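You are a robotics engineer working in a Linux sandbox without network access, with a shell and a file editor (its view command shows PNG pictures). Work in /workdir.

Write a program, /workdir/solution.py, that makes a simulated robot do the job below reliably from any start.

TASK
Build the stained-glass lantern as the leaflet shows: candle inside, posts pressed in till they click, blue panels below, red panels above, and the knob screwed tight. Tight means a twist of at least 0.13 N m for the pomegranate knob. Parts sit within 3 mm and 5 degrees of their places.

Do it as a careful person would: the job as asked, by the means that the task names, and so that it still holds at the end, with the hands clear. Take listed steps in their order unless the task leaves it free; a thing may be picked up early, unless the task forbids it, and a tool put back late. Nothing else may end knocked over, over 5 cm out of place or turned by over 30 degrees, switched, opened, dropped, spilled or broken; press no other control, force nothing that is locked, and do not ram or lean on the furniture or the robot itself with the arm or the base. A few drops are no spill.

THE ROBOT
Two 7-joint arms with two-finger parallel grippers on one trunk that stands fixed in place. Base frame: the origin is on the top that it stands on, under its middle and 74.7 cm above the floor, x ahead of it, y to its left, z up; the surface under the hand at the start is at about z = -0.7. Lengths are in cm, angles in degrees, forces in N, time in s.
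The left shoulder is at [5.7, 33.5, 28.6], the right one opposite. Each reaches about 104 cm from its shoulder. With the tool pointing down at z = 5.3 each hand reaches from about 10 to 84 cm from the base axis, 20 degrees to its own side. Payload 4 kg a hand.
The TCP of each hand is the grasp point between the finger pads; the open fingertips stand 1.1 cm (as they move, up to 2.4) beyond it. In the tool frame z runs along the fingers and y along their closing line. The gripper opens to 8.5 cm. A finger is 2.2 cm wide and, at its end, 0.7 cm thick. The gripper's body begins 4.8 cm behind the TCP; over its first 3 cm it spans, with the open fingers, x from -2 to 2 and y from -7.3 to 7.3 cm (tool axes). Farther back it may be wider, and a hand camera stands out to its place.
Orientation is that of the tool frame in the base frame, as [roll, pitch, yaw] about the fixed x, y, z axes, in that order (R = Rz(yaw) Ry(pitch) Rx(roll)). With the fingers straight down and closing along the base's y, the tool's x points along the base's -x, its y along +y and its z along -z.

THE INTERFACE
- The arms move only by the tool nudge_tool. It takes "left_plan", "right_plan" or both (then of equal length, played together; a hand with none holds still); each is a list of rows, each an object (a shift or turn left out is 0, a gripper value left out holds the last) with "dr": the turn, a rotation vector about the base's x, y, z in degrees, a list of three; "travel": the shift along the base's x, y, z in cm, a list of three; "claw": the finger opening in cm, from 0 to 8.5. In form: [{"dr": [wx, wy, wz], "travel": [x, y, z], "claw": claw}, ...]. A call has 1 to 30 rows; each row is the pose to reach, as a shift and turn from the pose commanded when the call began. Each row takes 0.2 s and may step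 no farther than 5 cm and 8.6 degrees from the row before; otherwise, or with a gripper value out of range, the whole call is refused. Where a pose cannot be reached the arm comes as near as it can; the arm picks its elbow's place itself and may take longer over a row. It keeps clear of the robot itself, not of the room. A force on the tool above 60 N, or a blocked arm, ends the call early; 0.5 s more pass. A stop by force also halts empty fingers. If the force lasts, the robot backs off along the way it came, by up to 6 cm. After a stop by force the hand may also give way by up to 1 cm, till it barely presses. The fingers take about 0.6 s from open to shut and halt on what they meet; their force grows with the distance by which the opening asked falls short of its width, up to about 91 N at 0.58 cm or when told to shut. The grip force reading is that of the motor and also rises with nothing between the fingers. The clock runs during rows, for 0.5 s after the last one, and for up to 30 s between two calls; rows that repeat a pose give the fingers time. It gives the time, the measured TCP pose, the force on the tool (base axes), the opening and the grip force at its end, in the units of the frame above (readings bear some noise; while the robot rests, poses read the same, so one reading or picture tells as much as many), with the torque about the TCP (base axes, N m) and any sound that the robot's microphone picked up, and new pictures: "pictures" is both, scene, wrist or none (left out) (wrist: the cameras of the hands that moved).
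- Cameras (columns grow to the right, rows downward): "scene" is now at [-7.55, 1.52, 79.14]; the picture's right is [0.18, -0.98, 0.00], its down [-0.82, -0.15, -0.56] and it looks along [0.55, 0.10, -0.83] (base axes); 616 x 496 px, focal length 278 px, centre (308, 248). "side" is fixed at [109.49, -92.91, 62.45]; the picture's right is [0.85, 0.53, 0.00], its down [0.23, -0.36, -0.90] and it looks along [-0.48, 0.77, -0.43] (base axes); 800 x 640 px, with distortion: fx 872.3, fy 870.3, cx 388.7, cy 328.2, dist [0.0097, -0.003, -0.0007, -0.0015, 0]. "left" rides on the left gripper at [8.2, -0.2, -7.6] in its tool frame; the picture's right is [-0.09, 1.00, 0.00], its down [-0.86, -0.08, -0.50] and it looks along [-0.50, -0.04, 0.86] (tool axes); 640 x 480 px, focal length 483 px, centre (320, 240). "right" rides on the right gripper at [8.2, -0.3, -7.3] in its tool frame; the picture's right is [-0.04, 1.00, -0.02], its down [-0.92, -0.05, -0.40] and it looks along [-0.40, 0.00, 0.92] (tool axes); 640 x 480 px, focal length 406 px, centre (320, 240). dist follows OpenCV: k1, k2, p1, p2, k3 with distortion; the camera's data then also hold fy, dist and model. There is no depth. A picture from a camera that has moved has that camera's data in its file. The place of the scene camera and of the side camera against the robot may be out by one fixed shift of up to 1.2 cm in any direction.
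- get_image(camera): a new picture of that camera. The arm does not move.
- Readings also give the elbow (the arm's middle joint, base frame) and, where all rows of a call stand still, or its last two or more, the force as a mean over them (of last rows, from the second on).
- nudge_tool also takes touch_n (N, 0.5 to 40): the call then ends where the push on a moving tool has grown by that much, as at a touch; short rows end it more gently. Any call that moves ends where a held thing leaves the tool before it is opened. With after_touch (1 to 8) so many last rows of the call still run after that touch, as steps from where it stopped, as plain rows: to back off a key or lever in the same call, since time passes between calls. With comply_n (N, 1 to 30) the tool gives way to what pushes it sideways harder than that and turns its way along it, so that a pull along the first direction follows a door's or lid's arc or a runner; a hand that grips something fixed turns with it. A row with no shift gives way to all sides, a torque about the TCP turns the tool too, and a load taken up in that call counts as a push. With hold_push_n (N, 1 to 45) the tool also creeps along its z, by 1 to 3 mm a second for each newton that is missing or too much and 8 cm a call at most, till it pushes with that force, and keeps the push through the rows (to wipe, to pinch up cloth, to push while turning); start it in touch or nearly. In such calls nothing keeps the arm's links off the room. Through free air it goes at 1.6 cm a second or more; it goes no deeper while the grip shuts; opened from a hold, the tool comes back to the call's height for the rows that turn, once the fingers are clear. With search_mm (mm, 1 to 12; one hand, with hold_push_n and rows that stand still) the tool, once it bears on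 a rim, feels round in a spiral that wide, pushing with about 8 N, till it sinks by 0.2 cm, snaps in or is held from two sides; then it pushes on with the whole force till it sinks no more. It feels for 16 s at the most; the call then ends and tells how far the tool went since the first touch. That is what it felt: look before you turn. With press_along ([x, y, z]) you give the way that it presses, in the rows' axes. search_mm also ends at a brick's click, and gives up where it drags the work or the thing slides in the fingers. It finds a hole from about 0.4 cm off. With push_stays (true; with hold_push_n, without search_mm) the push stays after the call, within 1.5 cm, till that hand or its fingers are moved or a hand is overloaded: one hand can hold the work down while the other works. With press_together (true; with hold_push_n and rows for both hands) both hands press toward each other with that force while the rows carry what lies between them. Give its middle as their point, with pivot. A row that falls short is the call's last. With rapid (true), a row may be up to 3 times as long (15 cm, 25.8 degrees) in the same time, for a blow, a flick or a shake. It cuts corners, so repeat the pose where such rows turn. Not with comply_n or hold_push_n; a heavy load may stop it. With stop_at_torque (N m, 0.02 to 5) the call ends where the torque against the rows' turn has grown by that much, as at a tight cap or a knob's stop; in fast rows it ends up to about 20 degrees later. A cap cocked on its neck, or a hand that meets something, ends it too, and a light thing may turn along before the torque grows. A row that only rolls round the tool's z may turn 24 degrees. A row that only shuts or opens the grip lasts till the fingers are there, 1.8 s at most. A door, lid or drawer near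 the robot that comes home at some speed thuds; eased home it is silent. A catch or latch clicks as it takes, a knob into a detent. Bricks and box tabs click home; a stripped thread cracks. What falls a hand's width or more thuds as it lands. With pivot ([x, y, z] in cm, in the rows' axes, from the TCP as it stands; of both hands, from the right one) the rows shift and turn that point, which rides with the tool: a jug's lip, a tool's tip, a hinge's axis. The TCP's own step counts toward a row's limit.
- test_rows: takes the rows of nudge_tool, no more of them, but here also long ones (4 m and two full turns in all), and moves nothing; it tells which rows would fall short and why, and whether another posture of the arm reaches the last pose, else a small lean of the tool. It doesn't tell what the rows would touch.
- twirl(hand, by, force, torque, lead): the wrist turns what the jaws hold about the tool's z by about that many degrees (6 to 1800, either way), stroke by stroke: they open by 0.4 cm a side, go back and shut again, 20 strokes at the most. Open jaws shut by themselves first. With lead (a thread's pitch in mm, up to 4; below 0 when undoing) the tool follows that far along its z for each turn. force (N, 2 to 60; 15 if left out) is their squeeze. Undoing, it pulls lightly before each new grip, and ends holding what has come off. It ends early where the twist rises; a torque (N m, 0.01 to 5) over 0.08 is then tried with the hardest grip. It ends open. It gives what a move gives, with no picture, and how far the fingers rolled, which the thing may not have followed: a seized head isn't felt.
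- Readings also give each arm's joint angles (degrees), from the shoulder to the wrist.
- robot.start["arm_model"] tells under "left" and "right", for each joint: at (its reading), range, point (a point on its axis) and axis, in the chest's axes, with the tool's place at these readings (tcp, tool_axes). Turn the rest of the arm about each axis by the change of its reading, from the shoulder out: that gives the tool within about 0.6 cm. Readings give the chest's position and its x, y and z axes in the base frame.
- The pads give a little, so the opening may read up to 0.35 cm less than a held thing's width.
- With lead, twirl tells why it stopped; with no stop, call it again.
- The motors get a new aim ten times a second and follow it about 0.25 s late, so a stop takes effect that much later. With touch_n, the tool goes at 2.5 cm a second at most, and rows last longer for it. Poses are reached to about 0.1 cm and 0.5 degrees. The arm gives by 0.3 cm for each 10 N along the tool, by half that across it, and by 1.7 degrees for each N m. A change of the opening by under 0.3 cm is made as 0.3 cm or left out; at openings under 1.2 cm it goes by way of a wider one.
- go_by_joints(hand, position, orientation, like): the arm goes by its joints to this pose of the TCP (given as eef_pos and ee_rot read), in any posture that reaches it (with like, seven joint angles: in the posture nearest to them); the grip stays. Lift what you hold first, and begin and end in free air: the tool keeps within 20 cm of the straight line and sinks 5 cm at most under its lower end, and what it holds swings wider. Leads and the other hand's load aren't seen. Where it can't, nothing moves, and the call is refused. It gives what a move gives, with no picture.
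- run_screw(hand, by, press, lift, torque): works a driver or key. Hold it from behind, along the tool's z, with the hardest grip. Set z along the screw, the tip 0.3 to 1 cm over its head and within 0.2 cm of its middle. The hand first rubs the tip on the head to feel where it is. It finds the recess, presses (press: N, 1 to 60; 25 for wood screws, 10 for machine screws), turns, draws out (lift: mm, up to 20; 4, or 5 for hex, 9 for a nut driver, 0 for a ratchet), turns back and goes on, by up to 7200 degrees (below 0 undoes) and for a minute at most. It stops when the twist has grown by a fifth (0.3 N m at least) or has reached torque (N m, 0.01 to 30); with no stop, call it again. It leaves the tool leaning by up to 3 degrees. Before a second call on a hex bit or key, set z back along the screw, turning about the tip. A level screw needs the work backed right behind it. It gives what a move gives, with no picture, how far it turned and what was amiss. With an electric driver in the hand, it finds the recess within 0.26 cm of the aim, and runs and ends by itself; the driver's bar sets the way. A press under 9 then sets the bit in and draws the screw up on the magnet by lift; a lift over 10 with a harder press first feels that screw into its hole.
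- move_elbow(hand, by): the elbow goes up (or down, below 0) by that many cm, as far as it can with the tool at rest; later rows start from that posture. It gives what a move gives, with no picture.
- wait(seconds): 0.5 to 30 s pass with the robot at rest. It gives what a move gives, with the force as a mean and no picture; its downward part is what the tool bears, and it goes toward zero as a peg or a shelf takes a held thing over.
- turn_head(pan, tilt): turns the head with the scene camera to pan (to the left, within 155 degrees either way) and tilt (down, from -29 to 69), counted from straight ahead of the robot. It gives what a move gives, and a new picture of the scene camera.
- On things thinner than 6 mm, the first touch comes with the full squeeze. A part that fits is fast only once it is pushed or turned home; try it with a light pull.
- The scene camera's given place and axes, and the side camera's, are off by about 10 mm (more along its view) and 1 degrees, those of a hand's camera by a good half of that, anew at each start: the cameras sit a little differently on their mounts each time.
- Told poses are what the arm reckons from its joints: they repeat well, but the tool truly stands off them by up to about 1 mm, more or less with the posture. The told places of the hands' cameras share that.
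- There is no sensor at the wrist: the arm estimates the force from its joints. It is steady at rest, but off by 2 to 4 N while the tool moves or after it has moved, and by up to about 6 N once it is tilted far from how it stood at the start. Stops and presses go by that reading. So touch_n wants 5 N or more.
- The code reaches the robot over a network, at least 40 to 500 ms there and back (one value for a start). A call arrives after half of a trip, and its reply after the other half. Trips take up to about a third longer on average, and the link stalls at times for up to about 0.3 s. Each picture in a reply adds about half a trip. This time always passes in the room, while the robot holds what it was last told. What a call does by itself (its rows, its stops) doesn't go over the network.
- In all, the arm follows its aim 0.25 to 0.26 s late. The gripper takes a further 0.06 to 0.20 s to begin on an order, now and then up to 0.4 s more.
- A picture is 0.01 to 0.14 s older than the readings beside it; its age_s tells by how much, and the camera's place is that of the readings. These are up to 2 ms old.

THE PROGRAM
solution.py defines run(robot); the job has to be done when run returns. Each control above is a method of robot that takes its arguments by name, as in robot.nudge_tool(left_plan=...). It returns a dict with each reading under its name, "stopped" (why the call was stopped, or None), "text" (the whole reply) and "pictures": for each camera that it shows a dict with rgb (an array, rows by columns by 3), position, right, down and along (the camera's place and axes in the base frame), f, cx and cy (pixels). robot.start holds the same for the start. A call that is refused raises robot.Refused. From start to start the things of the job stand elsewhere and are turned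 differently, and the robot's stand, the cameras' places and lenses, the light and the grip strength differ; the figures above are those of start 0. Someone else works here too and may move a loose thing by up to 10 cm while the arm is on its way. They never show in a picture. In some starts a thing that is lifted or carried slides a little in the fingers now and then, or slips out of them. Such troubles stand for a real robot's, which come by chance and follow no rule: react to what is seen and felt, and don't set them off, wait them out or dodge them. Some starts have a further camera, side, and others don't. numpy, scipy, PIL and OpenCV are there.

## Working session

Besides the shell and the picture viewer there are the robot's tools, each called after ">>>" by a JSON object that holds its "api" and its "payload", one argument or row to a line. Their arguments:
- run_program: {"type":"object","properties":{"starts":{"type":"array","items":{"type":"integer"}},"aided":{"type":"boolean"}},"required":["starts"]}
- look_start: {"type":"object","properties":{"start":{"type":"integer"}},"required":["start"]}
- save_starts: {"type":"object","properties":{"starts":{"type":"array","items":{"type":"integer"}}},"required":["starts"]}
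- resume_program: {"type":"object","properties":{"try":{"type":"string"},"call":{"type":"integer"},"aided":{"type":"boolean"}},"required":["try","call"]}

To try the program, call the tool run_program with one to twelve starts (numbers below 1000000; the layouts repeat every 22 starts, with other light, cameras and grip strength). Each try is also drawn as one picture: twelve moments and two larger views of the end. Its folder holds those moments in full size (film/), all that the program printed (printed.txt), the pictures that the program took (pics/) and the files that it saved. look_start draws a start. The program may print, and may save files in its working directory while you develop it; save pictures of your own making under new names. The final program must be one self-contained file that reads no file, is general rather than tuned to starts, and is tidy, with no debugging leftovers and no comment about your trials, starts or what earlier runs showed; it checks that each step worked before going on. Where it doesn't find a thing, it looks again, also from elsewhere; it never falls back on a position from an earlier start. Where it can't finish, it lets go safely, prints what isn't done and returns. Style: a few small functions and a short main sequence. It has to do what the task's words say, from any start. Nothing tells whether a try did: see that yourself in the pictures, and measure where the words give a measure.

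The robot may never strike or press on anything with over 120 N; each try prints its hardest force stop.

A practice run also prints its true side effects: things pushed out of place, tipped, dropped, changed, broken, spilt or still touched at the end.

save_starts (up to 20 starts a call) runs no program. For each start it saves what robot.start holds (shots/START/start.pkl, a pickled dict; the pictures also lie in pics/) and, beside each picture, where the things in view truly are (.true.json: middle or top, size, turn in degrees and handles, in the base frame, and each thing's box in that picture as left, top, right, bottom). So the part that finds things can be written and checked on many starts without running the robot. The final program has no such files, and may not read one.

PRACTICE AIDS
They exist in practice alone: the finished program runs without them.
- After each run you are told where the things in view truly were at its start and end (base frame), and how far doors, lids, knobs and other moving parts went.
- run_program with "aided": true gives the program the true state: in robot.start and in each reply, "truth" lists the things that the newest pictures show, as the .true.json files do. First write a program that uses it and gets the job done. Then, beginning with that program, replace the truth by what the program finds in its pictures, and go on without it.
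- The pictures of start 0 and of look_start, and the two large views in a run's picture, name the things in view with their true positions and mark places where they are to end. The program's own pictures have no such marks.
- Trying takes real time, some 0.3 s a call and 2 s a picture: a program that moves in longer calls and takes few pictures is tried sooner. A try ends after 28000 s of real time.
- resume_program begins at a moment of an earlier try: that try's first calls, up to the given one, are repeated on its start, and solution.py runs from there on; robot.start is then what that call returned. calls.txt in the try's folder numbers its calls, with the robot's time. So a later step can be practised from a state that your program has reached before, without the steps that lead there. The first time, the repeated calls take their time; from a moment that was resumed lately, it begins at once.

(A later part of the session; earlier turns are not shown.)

```bash
cd /workdir; cat src/40_arm.py src/45_calibrate.py src/50_table.py
```

```text
# ---------------------------------------------------------------- arms

PLAIN_POSTURE = [-32, 1, 0, 89, 0, 90, 42]  # either arm's joint angles at home with the elbow up


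class Arm:
    """One arm with its gripper and hand camera."""

    def __init__(self, robot, name):
        self.robot, self.name, self.side = robot, name, 1 if name == "left" else -1
        model = robot.start["arm_model"][name]
        shoulder, elbow, wrist = np.array(model["point"])[[1, 3, 5]]
        self.shoulder = shoulder + robot.start["chest position"]
        self.links = norm(elbow - shoulder), norm(wrist - elbow), norm(model["tcp"] - wrist)
        self.home = yawed(170 * self.side, (34, 50 * self.side, 40)) @ DOWN
        self.heard = ""
        self.read(robot.start)
        self.held = None  # a held thing has its pose in the tool frame
        self.told_mount = inv(self.pose) @ camera_pose(robot.start["pictures"][name])
        self.mount, self.wood = self.told_mount.copy(), np.zeros(3)  # all views share these, so they change in place

    def read(self, reply):
        self.reply, self.width, self.torque = reply, reply[self.name + "_grip_width"], reply[self.name + "_moment"][2]
        self.joints = reply[self.name + "_joint angles"]
        self.heard += str(reply.get("heard") or "")
        turn = Rotation.from_euler("xyz", reply[self.name + "_ee_rot"], degrees=True)
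        self.pose = pose(reply[self.name + "_eef_pos"], turn.as_rotvec(degrees=True))

    def look(self):
        picture = self.robot.get_image(camera=self.name)["pictures"][self.name]
        return View(picture, camera_pose(picture) @ inv(self.told_mount), self.mount, self.wood).mask_out(fingers(self.width))

    def look_from(self, T, **options):
        self.move(T, **options)
        return self.look()

    def over(self, position, yaw):
        """The tool pose that puts the camera at this place, looking straight down."""
        return yawed(yaw + 90, position) @ pose(turn=(180, 0, 0)) @ inv(self.mount)

    def wrist(self, T):
        """The wrist's place as seen from the shoulder."""
        return T[:3, 3] - self.links[2] * T[:3, 2] - self.shoulder

    def angles(self, T):
        """The tool's lean (a rotation vector), its yaw, and that yaw counted from the wrist's mid-range."""
        lean = swing(-UP, T[:3, 2])
        middle = heading(self.wrist(T)) + 175 * self.side
        twist = (heading(-(pose(turn=-lean) @ T)[:3, 0]) - middle + 180) % 360 - 180
        return lean, middle + twist, twist

    def reaches(self, T, spare=0.0):
        wrist, (upper, lower, _) = self.wrist(T), self.links
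        span = norm(wrist)
        if not 25.5 + spare < span < upper + lower - 1.6 - spare or T[2, 2] > -0.55 or T[1, 3] * self.side < -26:
            return False
        droop = np.degrees(np.arccos((lower ** 2 + span ** 2 - upper ** 2) / (2 * lower * span)))
        forearm = apply(pose(turn=droop * unit(np.cross(UP, wrist))), unit(wrist))
        bend = norm(swing(forearm, T[:3, 2]))
        return 22 + 4 * spare < bend < 114 - 4 * spare and abs(self.angles(T)[2]) < 150 - 15 * spare

    def line(self, A, B, step=4.5):
        """Poses from A to B, turning the way round that the wrist allows."""
        (lean0, yaw0, _), (lean1, yaw1, _) = self.angles(A), self.angles(B)
        shift = B[:3, 3] - A[:3, 3]
        n = int(max(norm(shift) / step, (abs(yaw1 - yaw0) + norm(lean1 - lean0)) / 8)) + 1
        return [pose(A[:3, 3] + t * shift, lean0 + t * (lean1 - lean0)) @ yawed(yaw0 + t * (yaw1 - yaw0)) @ DOWN
                for t in np.arange(1, n + 1) / n]

    def route(self, A, B, heights, width, held):
        """Poses that lead up from A, across everything in the way and down to B; none if out of reach."""
        points = hand_points(round(width, 1))
        if held:
            points = np.r_[points, apply(held.pose, held.kind.shape.points)]

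        def clear_level(T):
            return T[2, 3] - heights.gap(heights.travel, apply(T, points))

        def lifted(T, level):
            return raised(T, max(0, level - T[2, 3]))

        def leg(A, B):
            level = max(map(clear_level, [A] + self.line(A, B, 1.5)))
            up, down = lifted(A, level), lifted(B, level)
            return self.line(A, up) + [up] + self.line(up, down) + [down] + self.line(down, B)

        nearer = [pose(0.4 * (self.home - T)[:3, 3] * [1, 1, 0]) @ T for T in (B, A)]
        detours = [[]] + [[lifted(T, clear_level(T))] for T in nearer]
        ways = (sum(map(leg, [A] + via, via + [B]), []) for via in detours)
        return next((way for way in ways if all(self.reaches(T, -0.3) for T in way)), [])

    def follow(self, poses, claw=None, **options):
        """Goes through the poses and tells whether it got to the last one."""
        poses = [self.pose] + poses
        for i in range(1, len(poses), 30):
            rows = [dict(travel=shift.tolist(), dr=turn.tolist(), **({} if claw is None else {"claw": float(claw)}))
                    for shift, turn in (change(poses[i - 1], T) for T in poses[i:i + 30])]
            self.read(self.robot.nudge_tool(**{self.name + "_plan": rows}, **options))
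            if self.held and ("left the tool" in self.reply["text"] or self.width < 0.15):
                self.held = None
                raise Trouble(f"a part slipped from the {self.name} hand")
            if self.reply["stopped"] or not near(poses[i + len(rows) - 1], self.pose, 1, 3):
                return False
        return True

    def move(self, T, step=4.5, **options):
        return self.follow(self.line(self.pose, T, step) + [T, T], **options)

    def travel(self, T, heights, claw=None):
        """Goes over the things on the table to T. If its joints run out on the way, it unwinds and tries again."""
        for _ in range(2):
            way = self.route(self.pose, T, heights, claw or self.width, self.held)
            if way and self.follow(way + [T, T], claw):
                return
            if way and self.reply["stopped"]:
                break
            self.unwind()
        raise Trouble(f"the {self.name} arm could not get to {T[:3, 3].round()}")

    def lower(self, T, height):
        """Lowers the tool onto T from this height, slowly at both ends, till it touches; gives the height left."""
        levels = [height]
        while levels[-1] > -0.7:
            levels.append(levels[-1] - (0.5 if 1 < levels[-1] < height - 2 else 0.18))
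        self.follow([raised(T, level) for level in levels], touch_n=6)
        return (self.pose - T)[2, 3]

    def grip(self, claw):
        self.follow([self.pose] * 2, claw)

    def roll_to(self, angle):
        """Turns the wrist's last joint to this angle."""
        turn = self.side * (angle - self.joints[6])
        self.follow([self.pose @ yawed(a) for a in np.linspace(0, turn, int(abs(turn) / 8) + 2)])

    def unwind(self):
        """Rises, turns the wrist to the middle of its range, goes home and takes a plain posture there."""
        self.move(raised(self.pose, self.home[2, 3] - self.pose[2, 3]))
        self.roll_to(0)
        self.move(self.home)
        if abs(self.joints[2]) > 25 and self.pose[2, 3] > self.home[2, 3] - 5:
            turn = Rotation.from_matrix(self.home[:3, :3]).as_euler("xyz", degrees=True)
            with suppress(self.robot.Refused):
                self.read(self.robot.go_by_joints(hand=self.name, position=self.home[:3, 3].tolist(),
                                                  orientation=turn.tolist(), like=PLAIN_POSTURE))


# ---------------------------------------------------------------- hand cameras

def survey(arm, shift=0):
    """Pictures from above of this arm's half of the table."""
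    places = [(x, y) for y, way in ((54, 1), (37, -1), (20, 1), (3, -1)) for x in (31, 46, 61)[::way]]
    return [arm.look_from(arm.over((x - shift, (y + shift) * arm.side, 48), 180), claw=8.5) for x, y in places]


def circle(arm, centre):
    """Pictures of one place, with the camera turned four ways."""
    away, views = unit((centre - arm.shoulder) * [1, 1, 0]), []
    for twist in (-125, -45, 45, 125):
        upright = arm.over(43 * UP, heading(away) + 175 * arm.side + twist)
        poses = [pose(centre, lean * np.cross(away, UP)) @ upright for lean in range(5, 30, 3)]
        views += [arm.look_from(T) for T in [T for T in poses if arm.reaches(T, 0.3)][:1]]
    return views


def align_with_fingers(arm, views):
    """Corrects the camera's place by where the fingers show; returns a picture of the fingers alone."""
    still, shape = copy(views[0]).mask_out([]), pads(arm.width)
    still.image = np.median([view.image for view in views], 0)
    shifts = product(np.linspace(-1.2, 1.2, 8), np.linspace(-1.2, 1.2, 8), np.linspace(-2.8, 2.8, 9))
    fits = (fit(shape, still.tool @ pose(arm.mount[:3, :3] @ d), [still], (1, 1, 1, 0, 0, 0), (14, 8, 4, 2, 2))
            for d in shifts)
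    arm.mount[:] = inv(max(fits, key=last)[0]) @ still.camera
    for view in views:
        view.mask_out(fingers(arm.width))
    return still


def spot_base(views):
    """The rough pose and size of the lantern's base, and how well it fits."""
    found = []
    for size in (0.96, 1, 1.04, 1.08):
        shape = BASE.resized(size)
        for T in candidates(shape, pose(-0.5 * UP), views, np.arange(0, 90, 3), 3):
            found.append((size, *fit(shape, T, views, (1, 1, 1, 0, 0, 3))))
    return max(found, key=last, default=(1, np.eye(4), 0))


def calibrate(arm):
    """Finds how the camera sits on the hand, from the fingers and the base: views, base pose, kit size."""
    for shift in (0, 5, -3):
        views = survey(arm, shift)
        still = align_with_fingers(arm, views)
        size, rough, _ = spot_base(views[6:])
        around, tool = circle(arm, rough[:3, 3]), views[-2].tool

        def attempt(tilt):
            def unpack(q):
                fix = pose(q[:3], q[3:6] + tilt)
                return fix, placed(rough, apply(tool @ fix @ inv(tool), rough[:3, 3]) + q[6:9]) @ yawed(q[9]), size + q[10]

            def base_in(q, view):
                fix, T, s = unpack(q)
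                return inv(view.tool @ fix @ view.mount) @ T @ scaled(s)

            terms = [(BASE, view, base_in) for view in views[6:] + around]
            terms.append((pads(arm.width), still, lambda q, view: inv(unpack(q)[0] @ view.mount)))
            q, score = solve(terms, [0.1] * 3 + [1] * 6 + [3, 0.03], (8, 6, 4, 3, 2, 2))
            return *unpack(q), score

        fix, base, size, score = max(map(attempt, product((-0.8, 0, 0.8), (-0.8, 0, 0.8), [0])), key=last)
        if score > 0.55:
            arm.mount[:] = fix @ arm.mount
            arm.wood += np.median(tints(views, apply(base, size * ring(3.3, 2.8, n=60))), 0)
            arm.move(arm.home)
            return views, base, size
    raise Trouble("the lantern's base was not found")


# ---------------------------------------------------------------- what is on the table

STEPS = ("base", "candle", "post", "blue panel", "rail", "red panel", "frame", "roof", "knob")
CERTAIN, SURE, LIKELY, DOUBTFUL = 0.7, 0.62, 0.56, 0.5  # how well a part that is looked for has to fit
LEFT_PARTS, RIGHT_PARTS = ("post", "frame", "roof", "candle", "knob"), ("blue panel", "red panel", "rail")


class Table:
    """Where the lantern, the loose parts and the fixtures are."""

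    def __init__(self, base, size, arms):
        self.kinds, self.size, self.level, self.base = kit(size), size, base[2, 3], base
        self.loose, self.built = [Thing(self.kinds["base"], base)], []  # built parts have poses in the base's frame
        self.fixtures = [Thing(self.kinds["pedestal"], pose((*arm.shoulder[:2], self.level))) for arm in arms]

    def things(self):
        return [Thing(part.kind, self.base @ part.pose) for part in self.built] + self.loose + self.fixtures

    def heights(self, without=None):
        return Heights([thing for thing in self.things() if thing is not without], self.level)

    def build_in(self, part, seat):
        self.loose.remove(part)
        self.built.append(Thing(part.kind, inv(self.base) @ seat))

    def free_seats(self, kind):
        filled = [part.pose for part in self.built if part.kind is kind]
        return [self.base @ T for T in kind.seats if not any(near(T, P, 1, 360) for P in filled)]

    def to_do(self):
        return [kind for kind in map(self.kinds.get, STEPS) if self.free_seats(kind)]

    def missing(self, kind):
        return len(self.free_seats(kind)) - sum(part.kind is kind for part in self.loose)

    def taken(self, part):
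        """Whether something else is at the part's middle."""
        name = part.kind.name
        margin = 0 if name == "knob" or "panel" in name and part.fallen else 0.35
        return any(thing.kind.shape.distance(apply(inv(thing.pose), [part.middle]))[0] < margin
                   or "panel" in name and norm(thing.middle - part.middle) < 1.4 for thing in self.things())

    def neighbours(self, parts):
        """The loose parts, other than posts, that lie close to these, and then those close to them."""
        queue = list(parts)
        for part in queue:
            gaps = {other: part.kind.shape.distance(apply(inv(part.pose), other.points)).min() for other in self.loose}
            for other in sorted(gaps, key=gaps.get):
                if gaps[other] < 3 and other not in queue and other.kind.name != "post":
                    queue.append(other)
                    yield other

    def resting(self, kind, turn=UPRIGHT, height=0.0):
        T = pose(turn=turn)
        return raised(T, self.level + height * self.size - apply(T, kind.shape.points)[:, 2].min())

    def depths(self, points):
        """How far the points lie under the top of the table or of a board."""
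        under = points * [1, 1, 0] + (self.level + BOARD / 2) * UP
        on_board = sum(board.kind.shape.distance(apply(inv(board.pose), under)) < -0.2 for board in self.boards())
        return self.level + BOARD * self.size * on_board - points[:, 2]

    def settled(self, kind, T):
        """A pose that is almost on the table or a board put onto it, and made level if it almost is."""
        axis = max(np.r_[T[:3, :3].T, -T[:3, :3].T], key=last)
        level = placed(pose(turn=swing(axis, UP)) @ T, T[:3, 3]) if axis[2] > 0.999 else T
        depth = self.depths(apply(level, kind.shape.points)).max()
        return raised(level, depth) if -0.15 < depth < 0.6 else T

    def free_places(self, part, turn=UPRIGHT, yaws=(0, 90), step=4):
        """Poses for a part on flat and empty ground, those with the most room round them first."""
        heights, rest, places = self.heights(part), self.resting(part.kind, turn), []
        others = cKDTree(np.vstack([thing.points for thing in self.things()
                                    if thing is not part and thing not in self.boards()]))
        for x, y, yaw in product(range(26, 59, step), range(-40, 41, step), yaws):
            T = yawed(yaw, (x, y, 0)) @ rest
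            points = apply(T, part.kind.shape.skin[::5])
            ground = heights.close[heights.cells(points)].min()
            if heights.roomy[heights.cells(points)].max() < min(ground + 0.1, self.level + 1):
                room = min(others.query(points[::20])[0].min(), 8) - 0.05 * norm((T - part.pose)[:2, 3])
                places.append((raised(T, ground - self.level), room))
        return [T for T, room in sorted(places, key=last, reverse=True)]

    def screened(self, part, T):
        """A part's shape as its neighbours hide it at this pose."""
        close = [thing for thing in self.things()
                 if norm((thing.pose - T)[:2, 3]) < (35 if thing in self.fixtures else 9 + thing.middle[2] - self.level)]
        return part.kind.shape.behind([(thing.kind.shape, inv(T) @ thing.pose) for thing in close if thing is not part])

    def in_sight(self, part, views):
        """Whether at least two of the views show most of the part, and not all of them edge-on."""
        shape = self.screened(part, part.pose)
        eyes = [apply(inv(part.pose), view.camera[:3, 3]) for view in views if view.shows(part.points)]
        eyes = [eye for eye in eyes if len(shape.visible(eye)) > 0.55 * len(part.kind.shape.visible(eye))]
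        return len(eyes) > 1 and ("panel" not in part.kind.name or any(abs(unit(eye)[1]) > 0.12 for eye in eyes))

    def boards(self):
        return [thing for thing in self.fixtures if "board" in thing.kind.name]

    def refit(self, part, views, poses=(), reaches=(5, 4, 3, 2)):
        """A part as the views show it, starting from its own or from these poses, and how well it fits."""
        fits = []
        for T in poses or [part.pose]:
            doubt = part.kind.doubt if abs(T[2, 2]) > 0.999 else FREE
            for stage in (reaches, [2]):  # what hides the part changes as the fit moves it
                T, score = fit(self.screened(part, self.settled(part.kind, T)), T, views, doubt, stage)
            if part.kind.name in ("candle", "knob"):  # they are round, so their y axis can be taken as level
                T = T @ yawed(heading(T[2]))
            seen = Thing(part.kind, self.settled(part.kind, T))
            sunk = np.mean(self.depths(seen.points) > 0.3)
            fits.append((seen, score + allowance(seen) - off_colour(seen, views) - 0.3 * sunk))
        return max(fits, key=last)

    def refit_lantern(self, views, poses=()):
        """Tells whether the views show the lantern, where it stood or else at one of these poses."""
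        shape = joined([(part.kind.shape, part.pose) for part in self.built])
        poses = poses or [pose(d) @ self.base for d in NUDGES]
        T, score = max((fit(shape, T, views, (.5, .5, 0, 0, 0, 2)) for T in poses), key=last)
        if score > 0.42:
            self.base = max(T @ QUARTERS, key=lambda T: T[:3, 0] @ self.base[:3, 0])
        return score > 0.42

    def find_fixture(self, name, views, side):
        """Adds a fixture that stands to this side of the base."""
        kind = self.kinds[name]
        poses = candidates(kind.shape, self.resting(kind), views, np.arange(-45, 45, 1.5), 99)
        poses = [T for T in poses if (T - self.base)[:2, 3] @ side > 12][:14]
        fits = [fit(kind.shape, T, views, (1, 2, 0, 0, 0, 1), (30, 20, 12, 8, 5, 3, 2)) for T in poses]
        self.fixtures += [Thing(kind, T) for T, score in sorted(fits, key=last)[-1:] if score > 0.3]

    def guesses(self, kind, views, turns, heights):
        """Parts of this kind wherever the views suggest one, resting in one of these ways."""
        poses, count = [], 50 if kind.name in ("rail", "knob") else 4 * self.missing(kind) + 6
        for rest in (self.resting(kind, *way) for way in product(turns, heights)):
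            radius = norm(apply(rest, kind.shape.points)[:, :2], axis=1).max()
            alike = sum(np.allclose(rest[2], (rest @ turn)[2]) for turn in kind.turns)
            poses += candidates(kind.shape, rest, views, np.arange(0, 360 / alike, 17 / radius), count, kind.name in ("post", "knob"))
        return [Thing(kind, T) for T in poses if abs(T[1, 3]) < 65]

    def find(self, guesses, views, standards=(SURE, DOUBTFUL)):
        """Adds missing parts from the best guesses. Guesses that fall short are shifted, tipped and tried again."""
        def possible(part):
            return self.missing(part.kind) > 0 and not self.taken(part) and self.in_sight(part, views)

        fits = []
        for enough in standards:
            fits += [self.refit(guess, views) for guess in filter(possible, guesses)]
            unsure = []
            for part, score in sorted((found for found in fits if found[1] > 0.2), key=last, reverse=True):
                if score > enough and possible(part):
                    part.redness, part.doubtful = redness(part, views), score < SURE
                    self.loose.append(part)
                elif len(unsure) < 8 and not any(near(part.pose, other.pose, 1.5, 360) for other in unsure) and possible(part):
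                    unsure.append(part)
            guesses = [guess for part in unsure if part.pose[2, 3] < self.level + 6 for guess in part.variations()]

    def sort_panels(self):
        blue, red = self.kinds["blue panel"], self.kinds["red panel"]
        panels = sorted((part for part in self.loose if part.kind in (blue, red)), key=lambda part: part.redness)
        blues = max(sum(part.redness < 0 for part in panels), len(panels) - len(self.free_seats(red)))
        for i, part in enumerate(panels):
            part.kind = blue if i < min(blues, len(self.free_seats(blue))) else red

    def take_stock(self, left, right):
        self.find_fixture("leaflet", left[6:] + right, (-1, 0))
        self.find_fixture("post board", left, (0, 1))
        self.find_fixture("panel board", right, (0, -1))
        for name in LEFT_PARTS + RIGHT_PARTS:
            views, turns = left if name in LEFT_PARTS else right, [UPRIGHT, FALLEN] if name == "rail" else [UPRIGHT]
            self.find(self.guesses(self.kinds[name], views, turns, [BOARD] if name == "post" else [0, BOARD]), views)
        self.sort_panels()

    def refresh(self, views):
        """Fits the things in sight anew, and forgets the loose parts that are no longer where they were."""
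        base = self.kinds["base"]
        if self.built and sum(view.shows(Thing(base, self.base).points) for view in views) > 1 and not self.refit_lantern(views):
            self.refit_lantern(views, [T for guess in self.guesses(base, views, [UPRIGHT], [0]) for T in guess.pose @ QUARTERS])
        for board in [board for board in self.boards() if self.in_sight(board, views)]:
            board.pose = fit(board.kind.shape, board.pose, views, (1, 1, 0, 0, 0, 1), (12, 8, 5, 3, 2))[0]
        for part in [part for part in self.loose if self.in_sight(part, views)]:
            seen, score = self.refit(part, views)
            part.pose = seen.pose
            if score < 0.45:
                self.loose.remove(part)

    def search(self, views, standards):
        """Looks for the missing parts: standing, fallen, or left in or on their seats."""
        due = self.to_do()[0]
        guesses = [Thing(due, raised(seat, h)) for seat in self.free_seats(due) for h in np.arange(0, due.entry + 0.3, 0.4)]
        for kind in [kind for kind in self.to_do() if self.missing(kind) > 0]:
            guesses += self.guesses(kind, views, [UPRIGHT], (0, BOARD, 1.7))
            guesses += self.guesses(kind, views, kind.falls[:1], (0, BOARD, 1.2, 1.7, 2.2, 2.7))
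        self.find(guesses, views, standards)
        self.sort_panels()

    def review(self, views, standards):
        """After a mishap, finds the lantern and the parts again. One that sits right and needs no force is built."""
        due = self.to_do()[0]
        self.refresh(views)
        self.search(views, standards)
        for part, seat in product(self.loose, self.free_seats(due)):
            fits = any(near(T, seat, 0.28, 2.5) for T in part.pose @ due.turns)
            if part.kind is due and fits and due.name not in ("base", "post", "knob"):
                self.build_in(part, seat)
```

```bash
cd /workdir; cat src/60_plan.py
```

```text
# ---------------------------------------------------------------- planning a move

HOVER = 1.5  # how far above its seat's mouth a part is lined up
REACH = 60  # the greatest remoteness at which the lantern can be built
BACK = pose(-5 * UP)  # from a grasp to where its approach begins


@dataclass
class Hold:
    """An arm holding a part that is at this pose, and how awkward that is."""
    arm: Arm
    grasp: Grasp
    pose: np.ndarray
    cost: float = 0.0

    @property
    def tool(self):
        return self.pose @ self.grasp.pose


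@dataclass
class Plan:
    """Where a part is taken and where it is put, and on the way perhaps given and taken over."""
    start: Hold
    goal: Hold
    seated: bool = False
    meeting: tuple = ()
    sliding: bool = False


def strain(arm, T, hand, heights):
    """How awkward a tool pose is; infinite where it is out of reach or the hand would touch something."""
    if not all(arm.reaches(P) and heights.gap(heights.close, apply(P, hand)) > 0.02 for P in (T, T @ BACK)):
        return np.inf
    cramped = heights.gap(heights.roomy, apply(T, hand)) < 0.02
    return (arm.angles(T)[2] / 100) ** 2 + cramped + sum(not arm.reaches(raised(T, h), 1) for h in (0, 15))


def remoteness(arms, T):
    """How far a place is from the shoulders. The left arm's parts allow its hand to lean, so it reaches farther."""
    return max(norm((T[:3, 3] - arm.shoulder)[:2]) - 10 * (arm.name == "left") for arm in arms)


class Planner:
    """Finds the next move for one part."""

    def __init__(self, arms, table, part):
        self.arms, self.table, self.part, self.kind, self.heights = arms, table, part, part.kind, table.heights(part)
        self.ways = [Hold(arm, grasp, part.pose, grasp.cost + 2 * i)
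                     for i, arm in enumerate(arms) for grasp in self.kind.grasps]
        self.picks = self.holds(self.ways, [part.pose])
        if not self.picks and self.kind.name == "rail":  # a rail also turns to meet pads that come a little askew
            self.picks = self.holds(self.ways, [raised(part.pose, 0.25) @ pose(turn=(a, 0, 0)) for a in (10, -10)])
        self.takers = [way for way in self.ways if self.picks and self.kind.name in RIGHT_PARTS
                       and way.grasp.opening > way.grasp.width + 1]

    def holds(self, ways, poses, turns=()):
        """Those of the ways that can hold the part at one of the poses, the easiest first."""
        found = []
        for way in ways:
            options = [(P, strain(way.arm, P @ way.grasp.pose, way.grasp.hand, self.heights) + 3 * i / len(poses))
                       for i, T in enumerate(poses) for P in T @ (turns or self.kind.turns) if (P @ way.grasp.pose)[2, 2] < -0.5]
            T, cost = min(options, key=last, default=(None, np.inf))
            found.append(Hold(way.arm, way.grasp, T, way.cost + cost))
        return sorted((hold for hold in found if hold.cost < np.inf), key=lambda hold: hold.cost)

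    def carries(self, start, goal, seated=False):
        held, height = Thing(self.kind, inv(start.grasp.pose)), HOVER + seated * (self.kind.entry + HOVER)
        return start.arm.route(start.tool, raised(goal.tool, height), self.heights, start.grasp.width, held)

    def seat_holds(self, ways):
        """Holds at the free seat that is farthest away. The knob has to be held along its axis."""
        seats = self.table.free_seats(self.kind) or [self.table.base @ T for T in self.kind.seats]
        seat = max(seats, key=lambda T: norm(T[:3, 3] - self.ways[0].arm.shoulder))
        return self.holds([way for way in ways if self.kind.name != "knob" or way.grasp.pose[2, 2] < -0.999], [seat])

    def to_seat(self):
        if self.kind.name == "base":
            return self.to_building_site()
        for goal in self.seat_holds(self.picks):
            start = next(pick for pick in self.picks if pick.arm is goal.arm and pick.grasp is goal.grasp)
            if self.carries(start, goal, True):
                return Plan(start, goal, seated=True)

    def to_building_site(self):
        """Takes the base to where both arms can work on it."""
        yaw = heading(self.part.pose[:3, 0])
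        places = self.table.free_places(self.part, yaws=yaw + np.array([0, 12, -12, 24, -24]), step=2)
        places = [T for T in places if remoteness(self.arms, T) < REACH - 2]
        return self.to_table(places[:40])

    def to_table(self, places):
        for start in self.picks:
            for goal in self.holds([start], places):
                if self.carries(start, goal):
                    return Plan(start, goal)

    def meeting(self, giver, taker):
        """Two holds in the air, with each hand leaning to its own side and well clear of the other."""
        giver_hand = cKDTree(apply(giver.grasp.pose, giver.grasp.hand))
        for turn in self.kind.turns:
            G = turn @ taker.grasp.pose
            if giver_hand.query(apply(G, taker.grasp.hand), distance_upper_bound=2)[0].min() > 1.2:
                axes = [(0, -hold.arm.side, -1) for hold in (giver, taker)], [giver.grasp.pose[:3, 2], G[:3, 2]]
                R = pose(turn=Rotation.align_vectors(*axes)[0].as_rotvec(degrees=True))
                for T in (yawed(yaw, (44, 0, 32)) @ R for yaw in (0, -25, 25)):
                    pair = Hold(giver.arm, giver.grasp, T), Hold(taker.arm, taker.grasp, T @ turn)
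                    if all(strain(hold.arm, hold.tool, hold.grasp.hand, self.heights) < 2 for hold in pair):
                        return pair

    def by_other_hand(self, goals, seated):
        """The other hand takes the part over and brings it to one of these goals."""
        for start, goal in sorted(product(self.picks, goals), key=lambda pair: pair[0].cost + pair[1].cost):
            square = abs(start.grasp.pose[:3, 2] @ goal.grasp.pose[:3, 2]) < 0.5
            if start.arm is not goal.arm and square and (pair := self.meeting(start, goal)):
                if self.carries(start, pair[0]) and self.carries(pair[1], goal, seated):
                    return Plan(start, goal, seated, pair)

    def to_seat_by_other_hand(self):
        return self.by_other_hand(self.seat_holds(self.takers), True)

    def places_for(self, ways, *how):
        """Free places from which the part can be taken in one of these ways."""
        return list(islice((T for T in self.table.free_places(self.part, *how) if self.holds(ways, [T])), 60 * bool(ways)))

    def to_better_place(self):
        """Stands the part where it can be taken for its seat; failing that, lays it where it can be raised."""
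        ways = self.seat_holds(self.ways) if self.picks else []
        standing = self.places_for(ways[:3]) if self.kind.name != "post" else []
        if plan := self.to_table(standing) or self.by_other_hand(self.holds(self.takers, standing[:12]), False):
            return plan
        if self.kind.name in RIGHT_PARTS:
            return self.lay_down()
        slanting = [way for way in ways + self.holds(self.ways, standing[:30]) if -0.8 < way.grasp.pose[2, 2] < -0.6]
        return slanting and self.to_table(self.places_for(slanting[:8], self.kind.falls[0], range(0, 360, 45)))

    def into_the_open(self):
        """Puts a fallen part, as it lies, where there is room round it."""
        turn = swing(self.part.pose[2, :3], UP)
        return self.picks and self.part.fallen and self.to_table(self.table.free_places(self.part, turn, range(0, 360, 45))[:60])

    def lay_down(self):
        return self.to_table(self.table.free_places(self.part, FALLEN, (-120, -90, -60))[:60])

    def slid(self, direction):
        """The poses that a fallen panel goes through when it is slid along, up to where it would bump into something."""
        T, up = self.part.pose, np.sign(self.part.pose[2, 1])
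        face = self.table.size * np.array(list(product(np.linspace(-4.1, 4.1, 30), [-0.235 * up], np.linspace(-3.1, 3.1, 24))))
        for _ in range(20):
            T = pose(0.5 * unit(direction * [1, 1, 0])) @ T
            if self.heights.gap(self.heights.close, apply(T, face)) < -0.35:
                return
            height, normal = self.heights.bed(apply(T, face))
            T = placed(pose(turn=swing(up * T[:3, 1], normal)) @ T, (*T[:2, 3], height + 0.24))
            yield T

    def slide(self):
        """Slides a fallen panel with the fingertips to the nearest place around which it can be taken."""
        P = self.part.pose
        if "panel" not in self.kind.name or not self.part.fallen:
            return None
        tips = [yawed(heading(P[:3, 0]) + a, P[:3, 3] + (fingertip(1.5) + 0.6) * UP) @ DOWN for a in (90, -90)]
        starts = self.holds([Hold(arm, Grasp(inv(P) @ T, 1.5, 1.5, 0), P) for arm, T in product(self.arms, tips)], [P], [np.eye(4)])
        ways, options = [way for way in self.ways if way.grasp.cost < 5], []
        for direction in np.r_[P[:3, ::2].T, -P[:3, ::2].T]:
            good = [(i, T) for i, T in enumerate(self.slid(direction)) if self.holds(ways, [T])]
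            options += [middle for first, middle, third in zip(good, good[1:], good[2:]) if third[0] - first[0] == 2]
        for (_, T), start in product(sorted(options, key=itemgetter(0)), starts):
            if self.holds([start], [placed(P, T[:3, 3])], [np.eye(4)]):
                return Plan(start, Hold(start.arm, start.grasp, T), sliding=True)

    def out_of_the_way(self):
        return self.to_table(self.table.free_places(self.part)[:60]) or self.lay_down() or self.into_the_open() or self.slide()
```

```bash
cd /workdir; cat src/70_job.py; cat dev/hooks.py dev/env.py
```

```text
# ---------------------------------------------------------------- the job

SEARCH = np.vstack([np.zeros((2, 3)), ring(0.12, 0, n=4), rect(0.13, 0.13, 0), ring(0.28, 0, n=4)])
PUSHES = {"candle": (15, 28, 40), "post": (18, 28, 40, 40), "frame": (15, 28), "roof": (15, 28), "knob": ()}
LEAD = 0.125  # the pitch of the knob's thread
TIGHT = 0.2  # N m that must be felt on the knob; this leaves room for the reading's error
PATIENCE = 15  # mishaps after which the job is given up


class Builder:
    """Both arms at work."""

    def __init__(self, robot):
        self.robot, self.arms = robot, [Arm(robot, "left"), Arm(robot, "right")]
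        for arm in self.arms:
            arm.unwind()
        (left, right), bases, sizes = zip(*map(calibrate, self.arms))
        self.table = Table(placed(bases[0], np.mean(bases, 0)[:3, 3]), np.mean(sizes), self.arms)
        self.table.take_stock(left, right)
        self.spot, self.shifts = self.table.base, cycle((5, 0, -3))

    def nearest_first(self, T):
        return sorted(self.arms, key=lambda arm: norm(T[:3, 3] - arm.shoulder))

    def park(self, but=None):
        for arm in self.arms:
            if arm is not but and not arm.held and not near(arm.pose, arm.home, 1, 5):
                arm.travel(arm.home, self.table.heights())

    def go(self, arm, T, claw=None):
        self.park(but=arm)
        arm.travel(T, self.table.heights(), claw)

    # looking

    def views_from(self, arm, choices):
        """One picture for each list of tool poses, from the first of them that the hand can take."""
        views, heights, hand = [], self.table.heights(), hand_points(8.5)
        for poses in choices:
            for T in poses:
                clear = arm.reaches(T) and heights.gap(heights.roomy, apply(T, hand)) > 0.9
                if clear and arm.route(arm.pose, T, heights, 8.5, None):
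                    self.go(arm, T, 8.5)
                    views.append(arm.look())
                    break
        return views

    def close_views(self, hold):
        """Pictures from both sides of a hold."""
        ways = list(product(((7, 0), (4.5, 0), (2, 0), (2, -15), (0, -25), (-2, -15)), (8, 12, 16)))
        return self.views_from(hold.arm, [[hold.tool @ pose((0, side * y, -back), (side * roll, 0, 0))
                                           for (y, roll), back in ways] for side in (1, -1)])

    def inspect(self, part, hold):
        seen, score = self.table.refit(part, self.close_views(hold), part.poses_nearby(), (8, 6, 4, 3, 2))
        if score < 0.36:
            self.table.loose.remove(part)
            raise Trouble(f"the {part.kind.name} is not where it was")
        part.pose = seen.pose

    def sight(self, arm, T):
        """Sees, from two places near T, how the part sits in the hand and where the lantern stands."""
        held, views = arm.held, [arm.look_from(pose(aside) @ T) for aside in ((0.7, 0.8, 1.5), (0, 0, 0))]
        held.pose = slip(held, views) @ held.pose
        hidden = fingers(arm.width) + [apply(held.pose, piece) for piece in held.kind.shape.pieces]
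        if not self.table.refit_lantern([view.mask_out(hidden) for view in views]):
            raise Trouble("the lantern is not where it was")

    def check_seat(self, part, hold, short):
        """Sees that a part which was let go is in its place. Short is how far above it the hand felt it stop."""
        T, score = fit(self.table.screened(part, hold.pose), hold.pose, self.close_views(hold), (.03, .03, .3, .5, .5, .3))
        proud = apply(T - hold.pose, part.kind.shape.points)[:, 2].max()
        if score < 0.3 or proud > (0.28 if short > 0.28 else 0.5):
            raise Trouble(f"the {part.kind.name} does not sit in its place")
        self.table.build_in(part, hold.pose)

    def look_again(self):
        """Looks from all round at the place of a mishap and at that half of the table; if need be, at the other half."""
        arms = self.nearest_first(self.spot)
        overhead = [arms[0].over(z * UP, 180 + twist) for z, twist in product((30, 36, 42), (0, 60, -60))]
        views = self.views_from(arms[0], [pose((*self.spot[:2, 3], 0), lean) @ overhead for lean in ring(18, 0, n=6)])
        for arm, standards in zip(arms, [(CERTAIN, SURE, SURE), (CERTAIN, LIKELY, DOUBTFUL)]):
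            self.park()
            arm.unwind()
            views += survey(arm, next(self.shifts))
            self.table.review(views, standards)
            if all(self.table.missing(kind) <= 0 for kind in self.table.to_do()):
                break
        if len(self.table.built) == 1 and remoteness(self.arms, self.table.base) > REACH + 1:
            self.table.loose.append(Thing(self.table.built.pop().kind, self.table.base))

    # handling

    def grasp(self, hold, part):
        """Closes in and grips. To hold a panel by its edges, the fingertips have to bear on what it lies on."""
        arm, grasp, kind = hold.arm, hold.grasp, part.kind
        by_edges = grasp.width > 6
        arm.move(hold.tool @ pose(0.45 * by_edges * UP), 0.3 if by_edges else 0.5, touch_n=7)
        if (inv(hold.tool) @ arm.pose)[2, 3] < -0.25 or not near(arm.pose, hold.tool, 0.7, 2):
            raise Trouble(f"the hand met something on its way to the {kind.name}")
        if by_edges:
            arm.grip(grasp.width - 0.15)
        arm.grip(0)
        if abs(arm.width - grasp.width) > 0.3 or arm.reply[arm.name + "_gripper_force"] < 10:
            raise Trouble(f"the hand missed the {kind.name}")
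        # The pads centre and square the part; along and across them it stays as it was.
        shift, turn = change(grasp.pose, inv(placed(hold.pose, part.pose[:3, 3])) @ arm.pose)
        closing = np.outer(grasp.pose[:3, 1], grasp.pose[:3, 1])
        T = placed(pose(turn=closing @ turn) @ grasp.pose, grasp.pose[:3, 3] + shift - closing @ shift)
        arm.held = Thing(kind, inv(T))

    def pick(self, part, hold):
        self.go(hold.arm, hold.tool @ BACK, hold.grasp.opening)
        self.grasp(hold, part)
        self.table.loose.remove(part)
        hold.arm.move(raised(hold.arm.pose, 2.5), 0.9)

    def release(self, hold):
        hold.arm.held = None
        hold.arm.grip(hold.grasp.opening)
        hold.arm.move(hold.arm.pose @ BACK, 1.5)

    def hand_over(self, giver, taker):
        kind, afar = giver.arm.held.kind, taker.tool @ pose(-15 * UP)
        self.go(giver.arm, giver.pose @ inv(giver.arm.held.pose))
        self.go(taker.arm, afar, 8.5)
        views = [taker.arm.look_from(afar @ pose((0, y, 0))) for y in (4, -4)]
        shape = kind.shape.behind([(Shape(fingers(giver.arm.width)), inv(taker.pose) @ giver.arm.pose)])
        taker.pose = max((fit(shape, raised(taker.pose, -d), views, (.2, .2, .2, 1, 1, 1)) for d in (0, 0.5)), key=last)[0]
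        taker.arm.move(afar, claw=taker.grasp.opening)
        self.grasp(taker, Thing(kind, taker.pose))
        self.release(giver)
        giver.arm.move(giver.arm.pose @ BACK @ BACK)

    def set_down(self, part, hold):
        T = hold.pose @ inv(hold.arm.held.pose)
        self.go(hold.arm, raised(T, 2))
        hold.arm.lower(T, 2)
        self.release(hold)
        self.table.loose.insert(0, Thing(part.kind, hold.pose, part.redness))

    def slide(self, part, start, goal):
        arm = start.arm
        self.go(arm, raised(start.tool, 2), start.grasp.opening)
        arm.lower(raised(start.tool, -0.5), 2.5)
        arm.move(pose((goal.pose - start.pose)[:3, 3] * [1, 1, 0]) @ arm.pose, 0.25, hold_push_n=6)
        arm.move(arm.pose @ BACK, 1.5)
        part.pose = goal.pose

    def press(self, arm, T):
        """Pushes the held part toward T with growing force till it is home; gives the height left."""
        name = arm.held.kind.name
        for force in PUSHES.get(name, (12,)):
            if "snap" in arm.heard or name != "post" and (arm.pose - T)[2, 3] < 0.15:
                break
            arm.move(raised(arm.pose, -3.4), 0.15, touch_n=force)
        return (arm.pose - T)[2, 3]

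    def insert(self, hold):
        """Lowers the part into its seat, trying a little to the side where it meets a rim; gives the height left."""
        arm, kind, seat = hold.arm, hold.arm.held.kind, inv(self.table.base) @ hold.pose
        inside = min(1.2, kind.entry - 0.35)

        def tool(aside=(0, 0, 0)):
            return hold.pose @ pose(aside) @ inv(arm.held.pose)

        self.go(arm, raised(tool(), kind.entry + 2 * HOVER))
        arm.heard = ""
        for aside in SEARCH:
            self.sight(arm, raised(tool(), kind.entry + HOVER))
            hold.pose = self.table.base @ seat
            arm.move(raised(tool(aside), kind.entry + 0.7))
            short = arm.lower(tool(aside), kind.entry + 0.7)
            if short < (kind.entry + 0.15 if kind.name == "candle" else inside):  # it may be tight from the very mouth
                short = self.press(arm, tool(aside))
            if short < inside and (kind.name != "post" or "snap" in arm.heard):
                return short
            arm.move(raised(tool(aside), kind.entry + HOVER), 1)
        raise Trouble(f"the {kind.name} would not go in")

    def tighten(self, arm):
        """Twists the knob on, a little more each time, and tells whether the torque that it bore was enough."""
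        for angle, depth in ((4, 0), (6, 0), (8, 0.1), (10, 0.1)):
            arm.grip(0)
            arm.follow([raised(arm.pose, -depth) @ yawed(min(a, angle)) for a in np.arange(0, angle + 1, 0.4)])
            loaded = arm.torque
            arm.grip(4)
            if loaded - arm.torque > TIGHT:
                return True
        return False

    def screw_knob(self, hold, short):
        """Runs the knob down its thread, setting the hand back on its axis after each turn."""
        arm, T, roll = hold.arm, hold.pose @ inv(hold.arm.held.pose), hold.arm.joints[6]
        arm.held = None
        for _ in range(14):
            arm.read(self.robot.twirl(hand=arm.name, by=360, force=15, lead=10 * LEAD, torque=TIGHT))
            short, stopped = short - LEAD * arm.reply["fingers rolled"] / 360, arm.reply["stopped"]
            if arm.width < 1:
                break
            arm.roll_to(roll)
            arm.move(raised(T, max(short, -0.1)), 1)
            if (stopped or short < -0.3) and self.tighten(arm):
                return short
        raise Trouble("the knob did not come tight")

    def seat(self, part, hold):
        short = self.insert(hold)
        part.pose = raised(hold.pose, short)
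        self.table.loose.append(part)
        if part.kind.name == "knob":
            short = self.screw_knob(hold, short)
        self.release(hold)
        self.check_seat(part, hold, short)

    def carry_out(self, part, plan):
        """Follows a plan. After a mishap empty hands draw back, and a part that is still held is put down."""
        if plan.sliding:
            return self.slide(part, plan.start, plan.goal)
        try:
            self.pick(part, plan.start)
            if plan.meeting:
                self.hand_over(*plan.meeting)
            if plan.seated:
                self.seat(part, plan.goal)
            else:
                self.set_down(part, plan.goal)
        except Trouble:
            self.spot = plan.start.arm.pose
            holds = {hold.arm: hold for hold in (plan.goal, plan.start)}.values()
            for hold in sorted(holds, key=lambda hold: bool(hold.arm.held)):
                if not hold.arm.held:
                    self.release(hold)
                elif hold is plan.start:
                    self.set_down(part, hold)
                else:
                    for goal in Planner([hold.arm], self.table, part).holds([hold], self.table.free_places(part)[:60]):
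                        self.set_down(part, goal)
            raise

    def let_go(self):
        """Lowers whatever is still held onto what is under it."""
        for arm in self.arms:
            if arm.held:
                arm.held = None
                arm.move(raised(arm.pose, self.table.level - arm.pose[2, 3]), 0.5, touch_n=6)
                arm.grip(min(arm.width + 1.5, 8.5))
                arm.move(arm.pose @ BACK, 1.5)

    def next_move(self, parts):
        """A part and a plan: to seat one of these parts, to move one to a better place, or to clear one's neighbour."""
        planner = cache(lambda part: Planner(self.nearest_first(part.pose), self.table, part))
        methods = Planner.to_seat, Planner.to_seat_by_other_hand, Planner.to_better_place, Planner.into_the_open, Planner.slide
        for method, part in chain(product(methods, parts), zip(cycle([Planner.out_of_the_way]), self.table.neighbours(parts))):
            if plan := method(planner(part)):
                return part, plan
        for part in parts:  # they may have been seen wrongly
            self.spot = part.pose
            self.table.loose.remove(part)
        raise Trouble(f"no {self.table.to_do()[0].name} is found where a hand can take it")

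    def advance(self, kind):
        """Makes one move toward seating a part of this kind."""
        parts = [part for part in self.table.loose if part.kind is kind]
        parts = [part for part in parts if not part.doubtful] or parts
        if kind.name == "base" and parts and remoteness(self.arms, parts[0].pose) < REACH:
            self.table.base = parts[0].pose
            return self.table.build_in(parts[0], parts[0].pose)
        part, plan = self.next_move(parts)
        for arm in self.arms:
            if abs(arm.joints[2]) > 50:  # the upper arm winds itself up little by little
                arm.unwind()
        self.spot = part.pose
        self.inspect(part, plan.start)
        self.carry_out(*self.next_move([part] if part in parts else parts))

    def build(self):
        mishaps, unsure = 0, False
        for _ in range(80):
            try:
                if unsure:
                    self.look_again()
                if not self.table.to_do() or mishaps > PATIENCE:
                    break
                self.advance(self.table.to_do()[0])
                unsure = False
            except (Trouble, self.robot.Refused) as trouble:
                print("Looking again:", trouble)
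                mishaps, unsure = mishaps + 1, mishaps < PATIENCE
                self.let_go()


def run(robot):
    builder = None
    try:
        builder = Builder(robot)
        builder.build()
        builder.park()
    except (Trouble, robot.Refused) as trouble:
        print("Stopped:", trouble)
    undone = [kind.name for kind in builder.table.to_do()] if builder else STEPS
    print("Not done: " + ", ".join(undone) if undone else "The lantern is built.")




# ================= development hooks (not part of the final program)
import pickle, time, os, traceback
np.set_printoptions(precision=2,suppress=True,linewidth=200)
_LOG=open('log.txt','w'); _T0=time.time(); _N=[0]; _LOUD=[]
def log(*a): print('%3d %4.0f'%(_N[0],time.time()-_T0),*a,file=_LOG,flush=True)
def show(T): return '[%.2f %.2f %.2f] y%.1f t%.1f'%(*T[:3,3],heading(T[:3,0]),np.degrees(np.arccos(np.clip(abs(T[2,2]),-1,1))))
def dshow(A,B): s,t=change(A,B); return 'd%s r%s'%(s,t.round(1))
class _Robot:
    def __init__(s,r): s.r=r; s.start=r.start; s.Refused=r.Refused
    def __getattr__(s,k):
        def f(**kw):
            try: out=getattr(s.r,k)(**kw)
            except s.r.Refused as e: log('REFUSED',k,e); raise
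            _N[0]+=1
            if k=='get_image':
                p=out['pictures'][kw['camera']]; cv2.imwrite('v%03d.jpg'%_N[0],p['rgb'][:,:,::-1],[1,96]); s.truth=out.get('truth')
            else:
                h=kw.get('hand') or ('left' if 'left_plan' in kw else 'right'); o={a:b for a,b in kw.items() if 'plan' not in a}
                if o or out['stopped'] or out.get('heard') or 'reach' in out['text'] or len(kw.get(h+'_plan',[]))==2 or _LOUD:
                    extra=[l for l in out['text'].split('\n') if not l.startswith(('left_','right_','left joints','right joints','chest','head ','time_s'))]
                    log('   ',h[0],k if k!='nudge_tool' else '',o,out[h+'_eef_pos'],'F',out[h+'_wrist_force'],'M',out[h+'_moment'][2],'w',out[h+'_grip_width'],out[h+'_gripper_force'],' / '.join(extra).replace('the force on the tool changed by as much as was asked; the commanded pose now lies on the row\'s line, as far along as the tool got','touch').replace(' (left hand)','').replace(' (right hand)','')[:330])
            return out
        return f
_look=Arm.look
def _l(self):
    v=_look(self); v.n=_N[0]; pickle.dump(dict(tool=v.tool,mount=v.mount,wood=v.wood,focal=v.focal,centre=v.centre,width=self.width,held=self.held and (self.held.kind.name,self.held.pose),truth=self.robot.truth),open('v%03d.pkl'%v.n,'wb'))
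    if self.held and self.robot.truth:
        k=self.held.kind; P=v.tool@self.held.pose; V=np.vstack(k.shape.pieces); c=apply(P,(V.max(0)+V.min(0))/2)
        x=min(self.robot.truth,key=lambda x:norm(x['centre']-c))
        if norm(x['centre']-c)<3: log('     true in hand',(x['centre']-c)@P[:3,:3],'tilt',x['tilt'])
    return v
Arm.look=_l
def overlay(view,items,tag):
    z=2; im=cv2.resize((255*(view.image[:,:,::-1].clip(0,255)/255)**.7).astype('u1'),None,fx=z,fy=z,interpolation=cv2.INTER_CUBIC)
    for (shape,T),col in zip(items,[(0,255,0),(255,255,0),(0,0,255)]*9):
        M=inv(view.camera)@T
        for u in view.pixels(M,shape.points[shape.visible(inv(M)[:3,3])]):
            if abs(u).max()<1e4: cv2.circle(im,tuple(np.round((u+.5)*z-.5).astype(int)),1,col,-1)
    cv2.imwrite('o%03d_%s.jpg'%(view.n,tag.replace(' ','')),im)
_FITS=[]; _fit=fit
def fit(shape,T,views,*a,**k):
    r=_fit(shape,T,views,*a,**k); _FITS.append((shape,T,views,*r)); del _FITS[:-200]; return r
def report(tag):
    groups={}
    for f in _FITS: groups.setdefault(len(f[0].points),[]).append(f)
    per={}
    for g in groups.values():
        b=max(g,key=last); log('  fit',tag,'%.2f'%b[4],dshow(np.eye(4),inv(g[0][1])@b[3]),np.array(sorted(x[4] for x in g)[-2:-5:-1]) if len(g)>1 else '')
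        for v in b[2]: per.setdefault(v.n,[v,[]])[1].append((b[0],b[3])); per[v.n][0]=v
    for v,items in per.values(): overlay(v,items,tag)
    _FITS.clear()
def wrap(cls,name,before=None,after=None):
    if not hasattr(cls,name): return
    f=getattr(cls,name)
    def g(*a,**k):
        if before: before(*a,**k)
        try: r=f(*a,**k)
        except Trouble as e:
            log('  TROUBLE in',name,e)
            if after and 0<len(_FITS)<150: report(name)
            raise
        if after: after(r,*a,**k)
        return r
    setattr(cls,name,g)
for _n in ('inspect','sight','check_seat','hand_over'): wrap(Builder,_n,lambda *a,**k:_FITS.clear(),lambda r,*a,_n=_n,**k:report(_n))
def _plan(b,part,p):
    log('  plan',p.start.arm.name,part.kind.name,('SEAT' if p.seated else 'SLIDE' if p.sliding else 'RELAY')+' HANDOVER'*bool(p.meeting),'grasp',show(p.start.grasp.pose),'open %.1f'%p.start.grasp.opening,'from',show(p.start.pose),'to',show(p.goal.pose))
wrap(Builder,'carry_out',_plan)
wrap(Builder,'tighten',lambda *a:_LOUD.append(1),lambda r,*a:(log('  TORQUE',r),_LOUD.clear()))
def _upd(r,t,views,*a,**k):
    log('  review',[v.n for v in views],'missing',{n:t.missing(k) for n,k in t.kinds.items() if t.missing(k)>0},'base',show(t.base),[(x.kind.name,show(x.pose)) for x in t.loose if x not in t._old] if t._old else '')
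wrap(Table,'review',lambda t,*a,**k:setattr(t,'_old',list(t.loose)),_upd)
_lower=Arm.lower
def _low(a,T,h,*x,**k):
    r=_lower(a,T,h,*x,**k); log('   left',(a.pose-T)[:3,3],'of %.1f'%h); return r
Arm.lower=_low
def print(*a,file=None,**k):
    import builtins; builtins.print(*a,file=file,**k)
    if file is None: log('PRINT',*a)
def state(b):
    t=b.table; P=lambda L:[(x.kind.name,x.pose,x.redness) for x in L]
    return dict(base=t.base,size=t.size,level=t.level,built=P(t.built),loose=P(t.loose),fixtures=P(t.fixtures),n=_N[0],
        arms=[{k:v for k,v in vars(a).items() if k not in ('robot','reply','held')} for a in b.arms])
def _inst(b,name,*a): pickle.dump(state(b),open('s%03d.pkl'%_N[0],'wb')); log('ADVANCE',name.name,*[np.round(a.joints).astype(int) for a in b.arms])
wrap(Builder,'advance',_inst)
wrap(Builder,'__init__',None,lambda r,b,*a:log('stock',len(b.table.loose),len(b.table.fixtures),'base',show(b.table.base),'size %.3f'%state(b)['size']))
def restore(b,robot,s):
    b.robot=robot; b.arms=[]
    for d in s['arms']:
        a=Arm.__new__(Arm); vars(a).update(d); a.robot=robot; a.held=None; a.read(robot.start); b.arms.append(a)
    t=b.table=Table(s['base'],s['size'],[]); t.level=s['level']
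    for k in ('built','loose','fixtures'): setattr(t,k,[Thing(t.kinds[n],*T) for n,*T in s[k]])
    _N[0]=s['n']; b.spot,b.shifts=t.base,cycle((5,0,-3))
def resumed(b): b.build(); b.park(); print('to do',[k.name for k in b.table.to_do()])
_run=run
def run(robot):
    cv2.setNumThreads(1)
    robot=_Robot(robot)
    try:
        if 'RESUME' in globals():
            b=Builder.__new__(Builder); s=pickle.load(open(RESUME,'rb'))
            if 'left_eef_pos' not in robot.start: robot.start=robot.r.wait(seconds=.5); s['n']+=1
            restore(b,robot,s); resumed(b)
        else: _run(robot)
    except Exception: print(traceback.format_exc()[-400:])
    print('calls',_N[0],'wall %.0f'%(time.time()-_T0))
import sys,glob,pickle,time,os
sys.path[:0]=['/workdir']
from tools_montage import montage
for _f in sorted(glob.glob('/workdir/src/[0-9]*.py')): exec(compile(open(_f).read(),_f,'exec'))
np.set_printoptions(precision=3,suppress=True,linewidth=160)
def canvas(view,z=2,gain=1.3):
    im=(255*(view.image[:,:,::-1].clip(0,255)/255)**(1/gain)).astype('u1')
    return cv2.resize(im,None,fx=z,fy=z,interpolation=cv2.INTER_CUBIC)
def draw(view,shape,T,im=None,z=2,col=(0,255,0),M=None):
    if im is None: im=canvas(view,z)
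    if M is None: M=inv(view.camera)@T
    for u in view.pixels(M,shape.points[shape.visible(inv(M)[:3,3])]):
        u=np.round((u+.5)*z-.5).astype(int)
        if abs(u).max()<1e4: cv2.circle(im,tuple(u),1 if z>2 else 0,col,-1)
    return im
def crop(view,shape,T,size=600,margin=12):
    u=view.pixels(inv(view.camera)@T,shape.points); u=u.clip([0,0],[640,480]); c=(u.max(0)+u.min(0))/2; h=(u.max(0)-u.min(0)).max()/2+margin
    z=size/(2*h); im=draw(view,shape,T,z=z); im=cv2.copyMakeBorder(im,size,size,size,size,0)
    x,y=((c-h)*z).astype(int)+size
    return im[y:y+size,x:x+size]
def oldview(f,fix,w=8.53):
    p=pickle.load(open(f,'rb')); tool=np.eye(4); tool[:3,:3]=p['R']; tool[:3,3]=p['p']
    return View(p,tool,inv(tool)@camera_pose(p)@fix,w)
def show(T): return '[%.2f %.2f %.2f] yaw %.1f tilt %.1f'%(*T[:3,3],heading(T[:3,0]),np.degrees(np.arccos(np.clip(T[2,2],-1,1))))

def load(run,n,masked=True):
    d=pickle.load(open(f'/workdir/runs/{run}/v{n:03d}.pkl','rb')); rgb=cv2.imread(f'/workdir/runs/{run}/v{n:03d}.jpg')[:,:,::-1]
    v=View(dict(rgb=rgb,f=d['focal'],cx=d['centre'][0]+.5,cy=d['centre'][1]+.5),d['tool'],d['mount'],d.get('wood',np.zeros(3))); v.truth=d['truth']; v.width=d['width']; v.d=d; v.n=n
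    return v.mask_out(fingers(d['width'])) if masked else v
def dshow(A,B): s,t=change(A,B); return 'd%s r%s'%(s.round(3),t.round(2))
def table_of(run,n):
    s=pickle.load(open(f'/workdir/runs/{run}/s{n:03d}.pkl','rb')); t=Table(s['base'],s['size'],[]); t.level=s['level']
    for k in ('built','loose','fixtures'): setattr(t,k,[Thing(t.kinds[n],*T) for n,*T in s[k]])
    t.s=s; return t
def arms_of(t):
    out=[]
    for d in t.s['arms']:
        a=Arm.__new__(Arm); vars(a).update(d); a.held=None; out.append(a)
    return out
```

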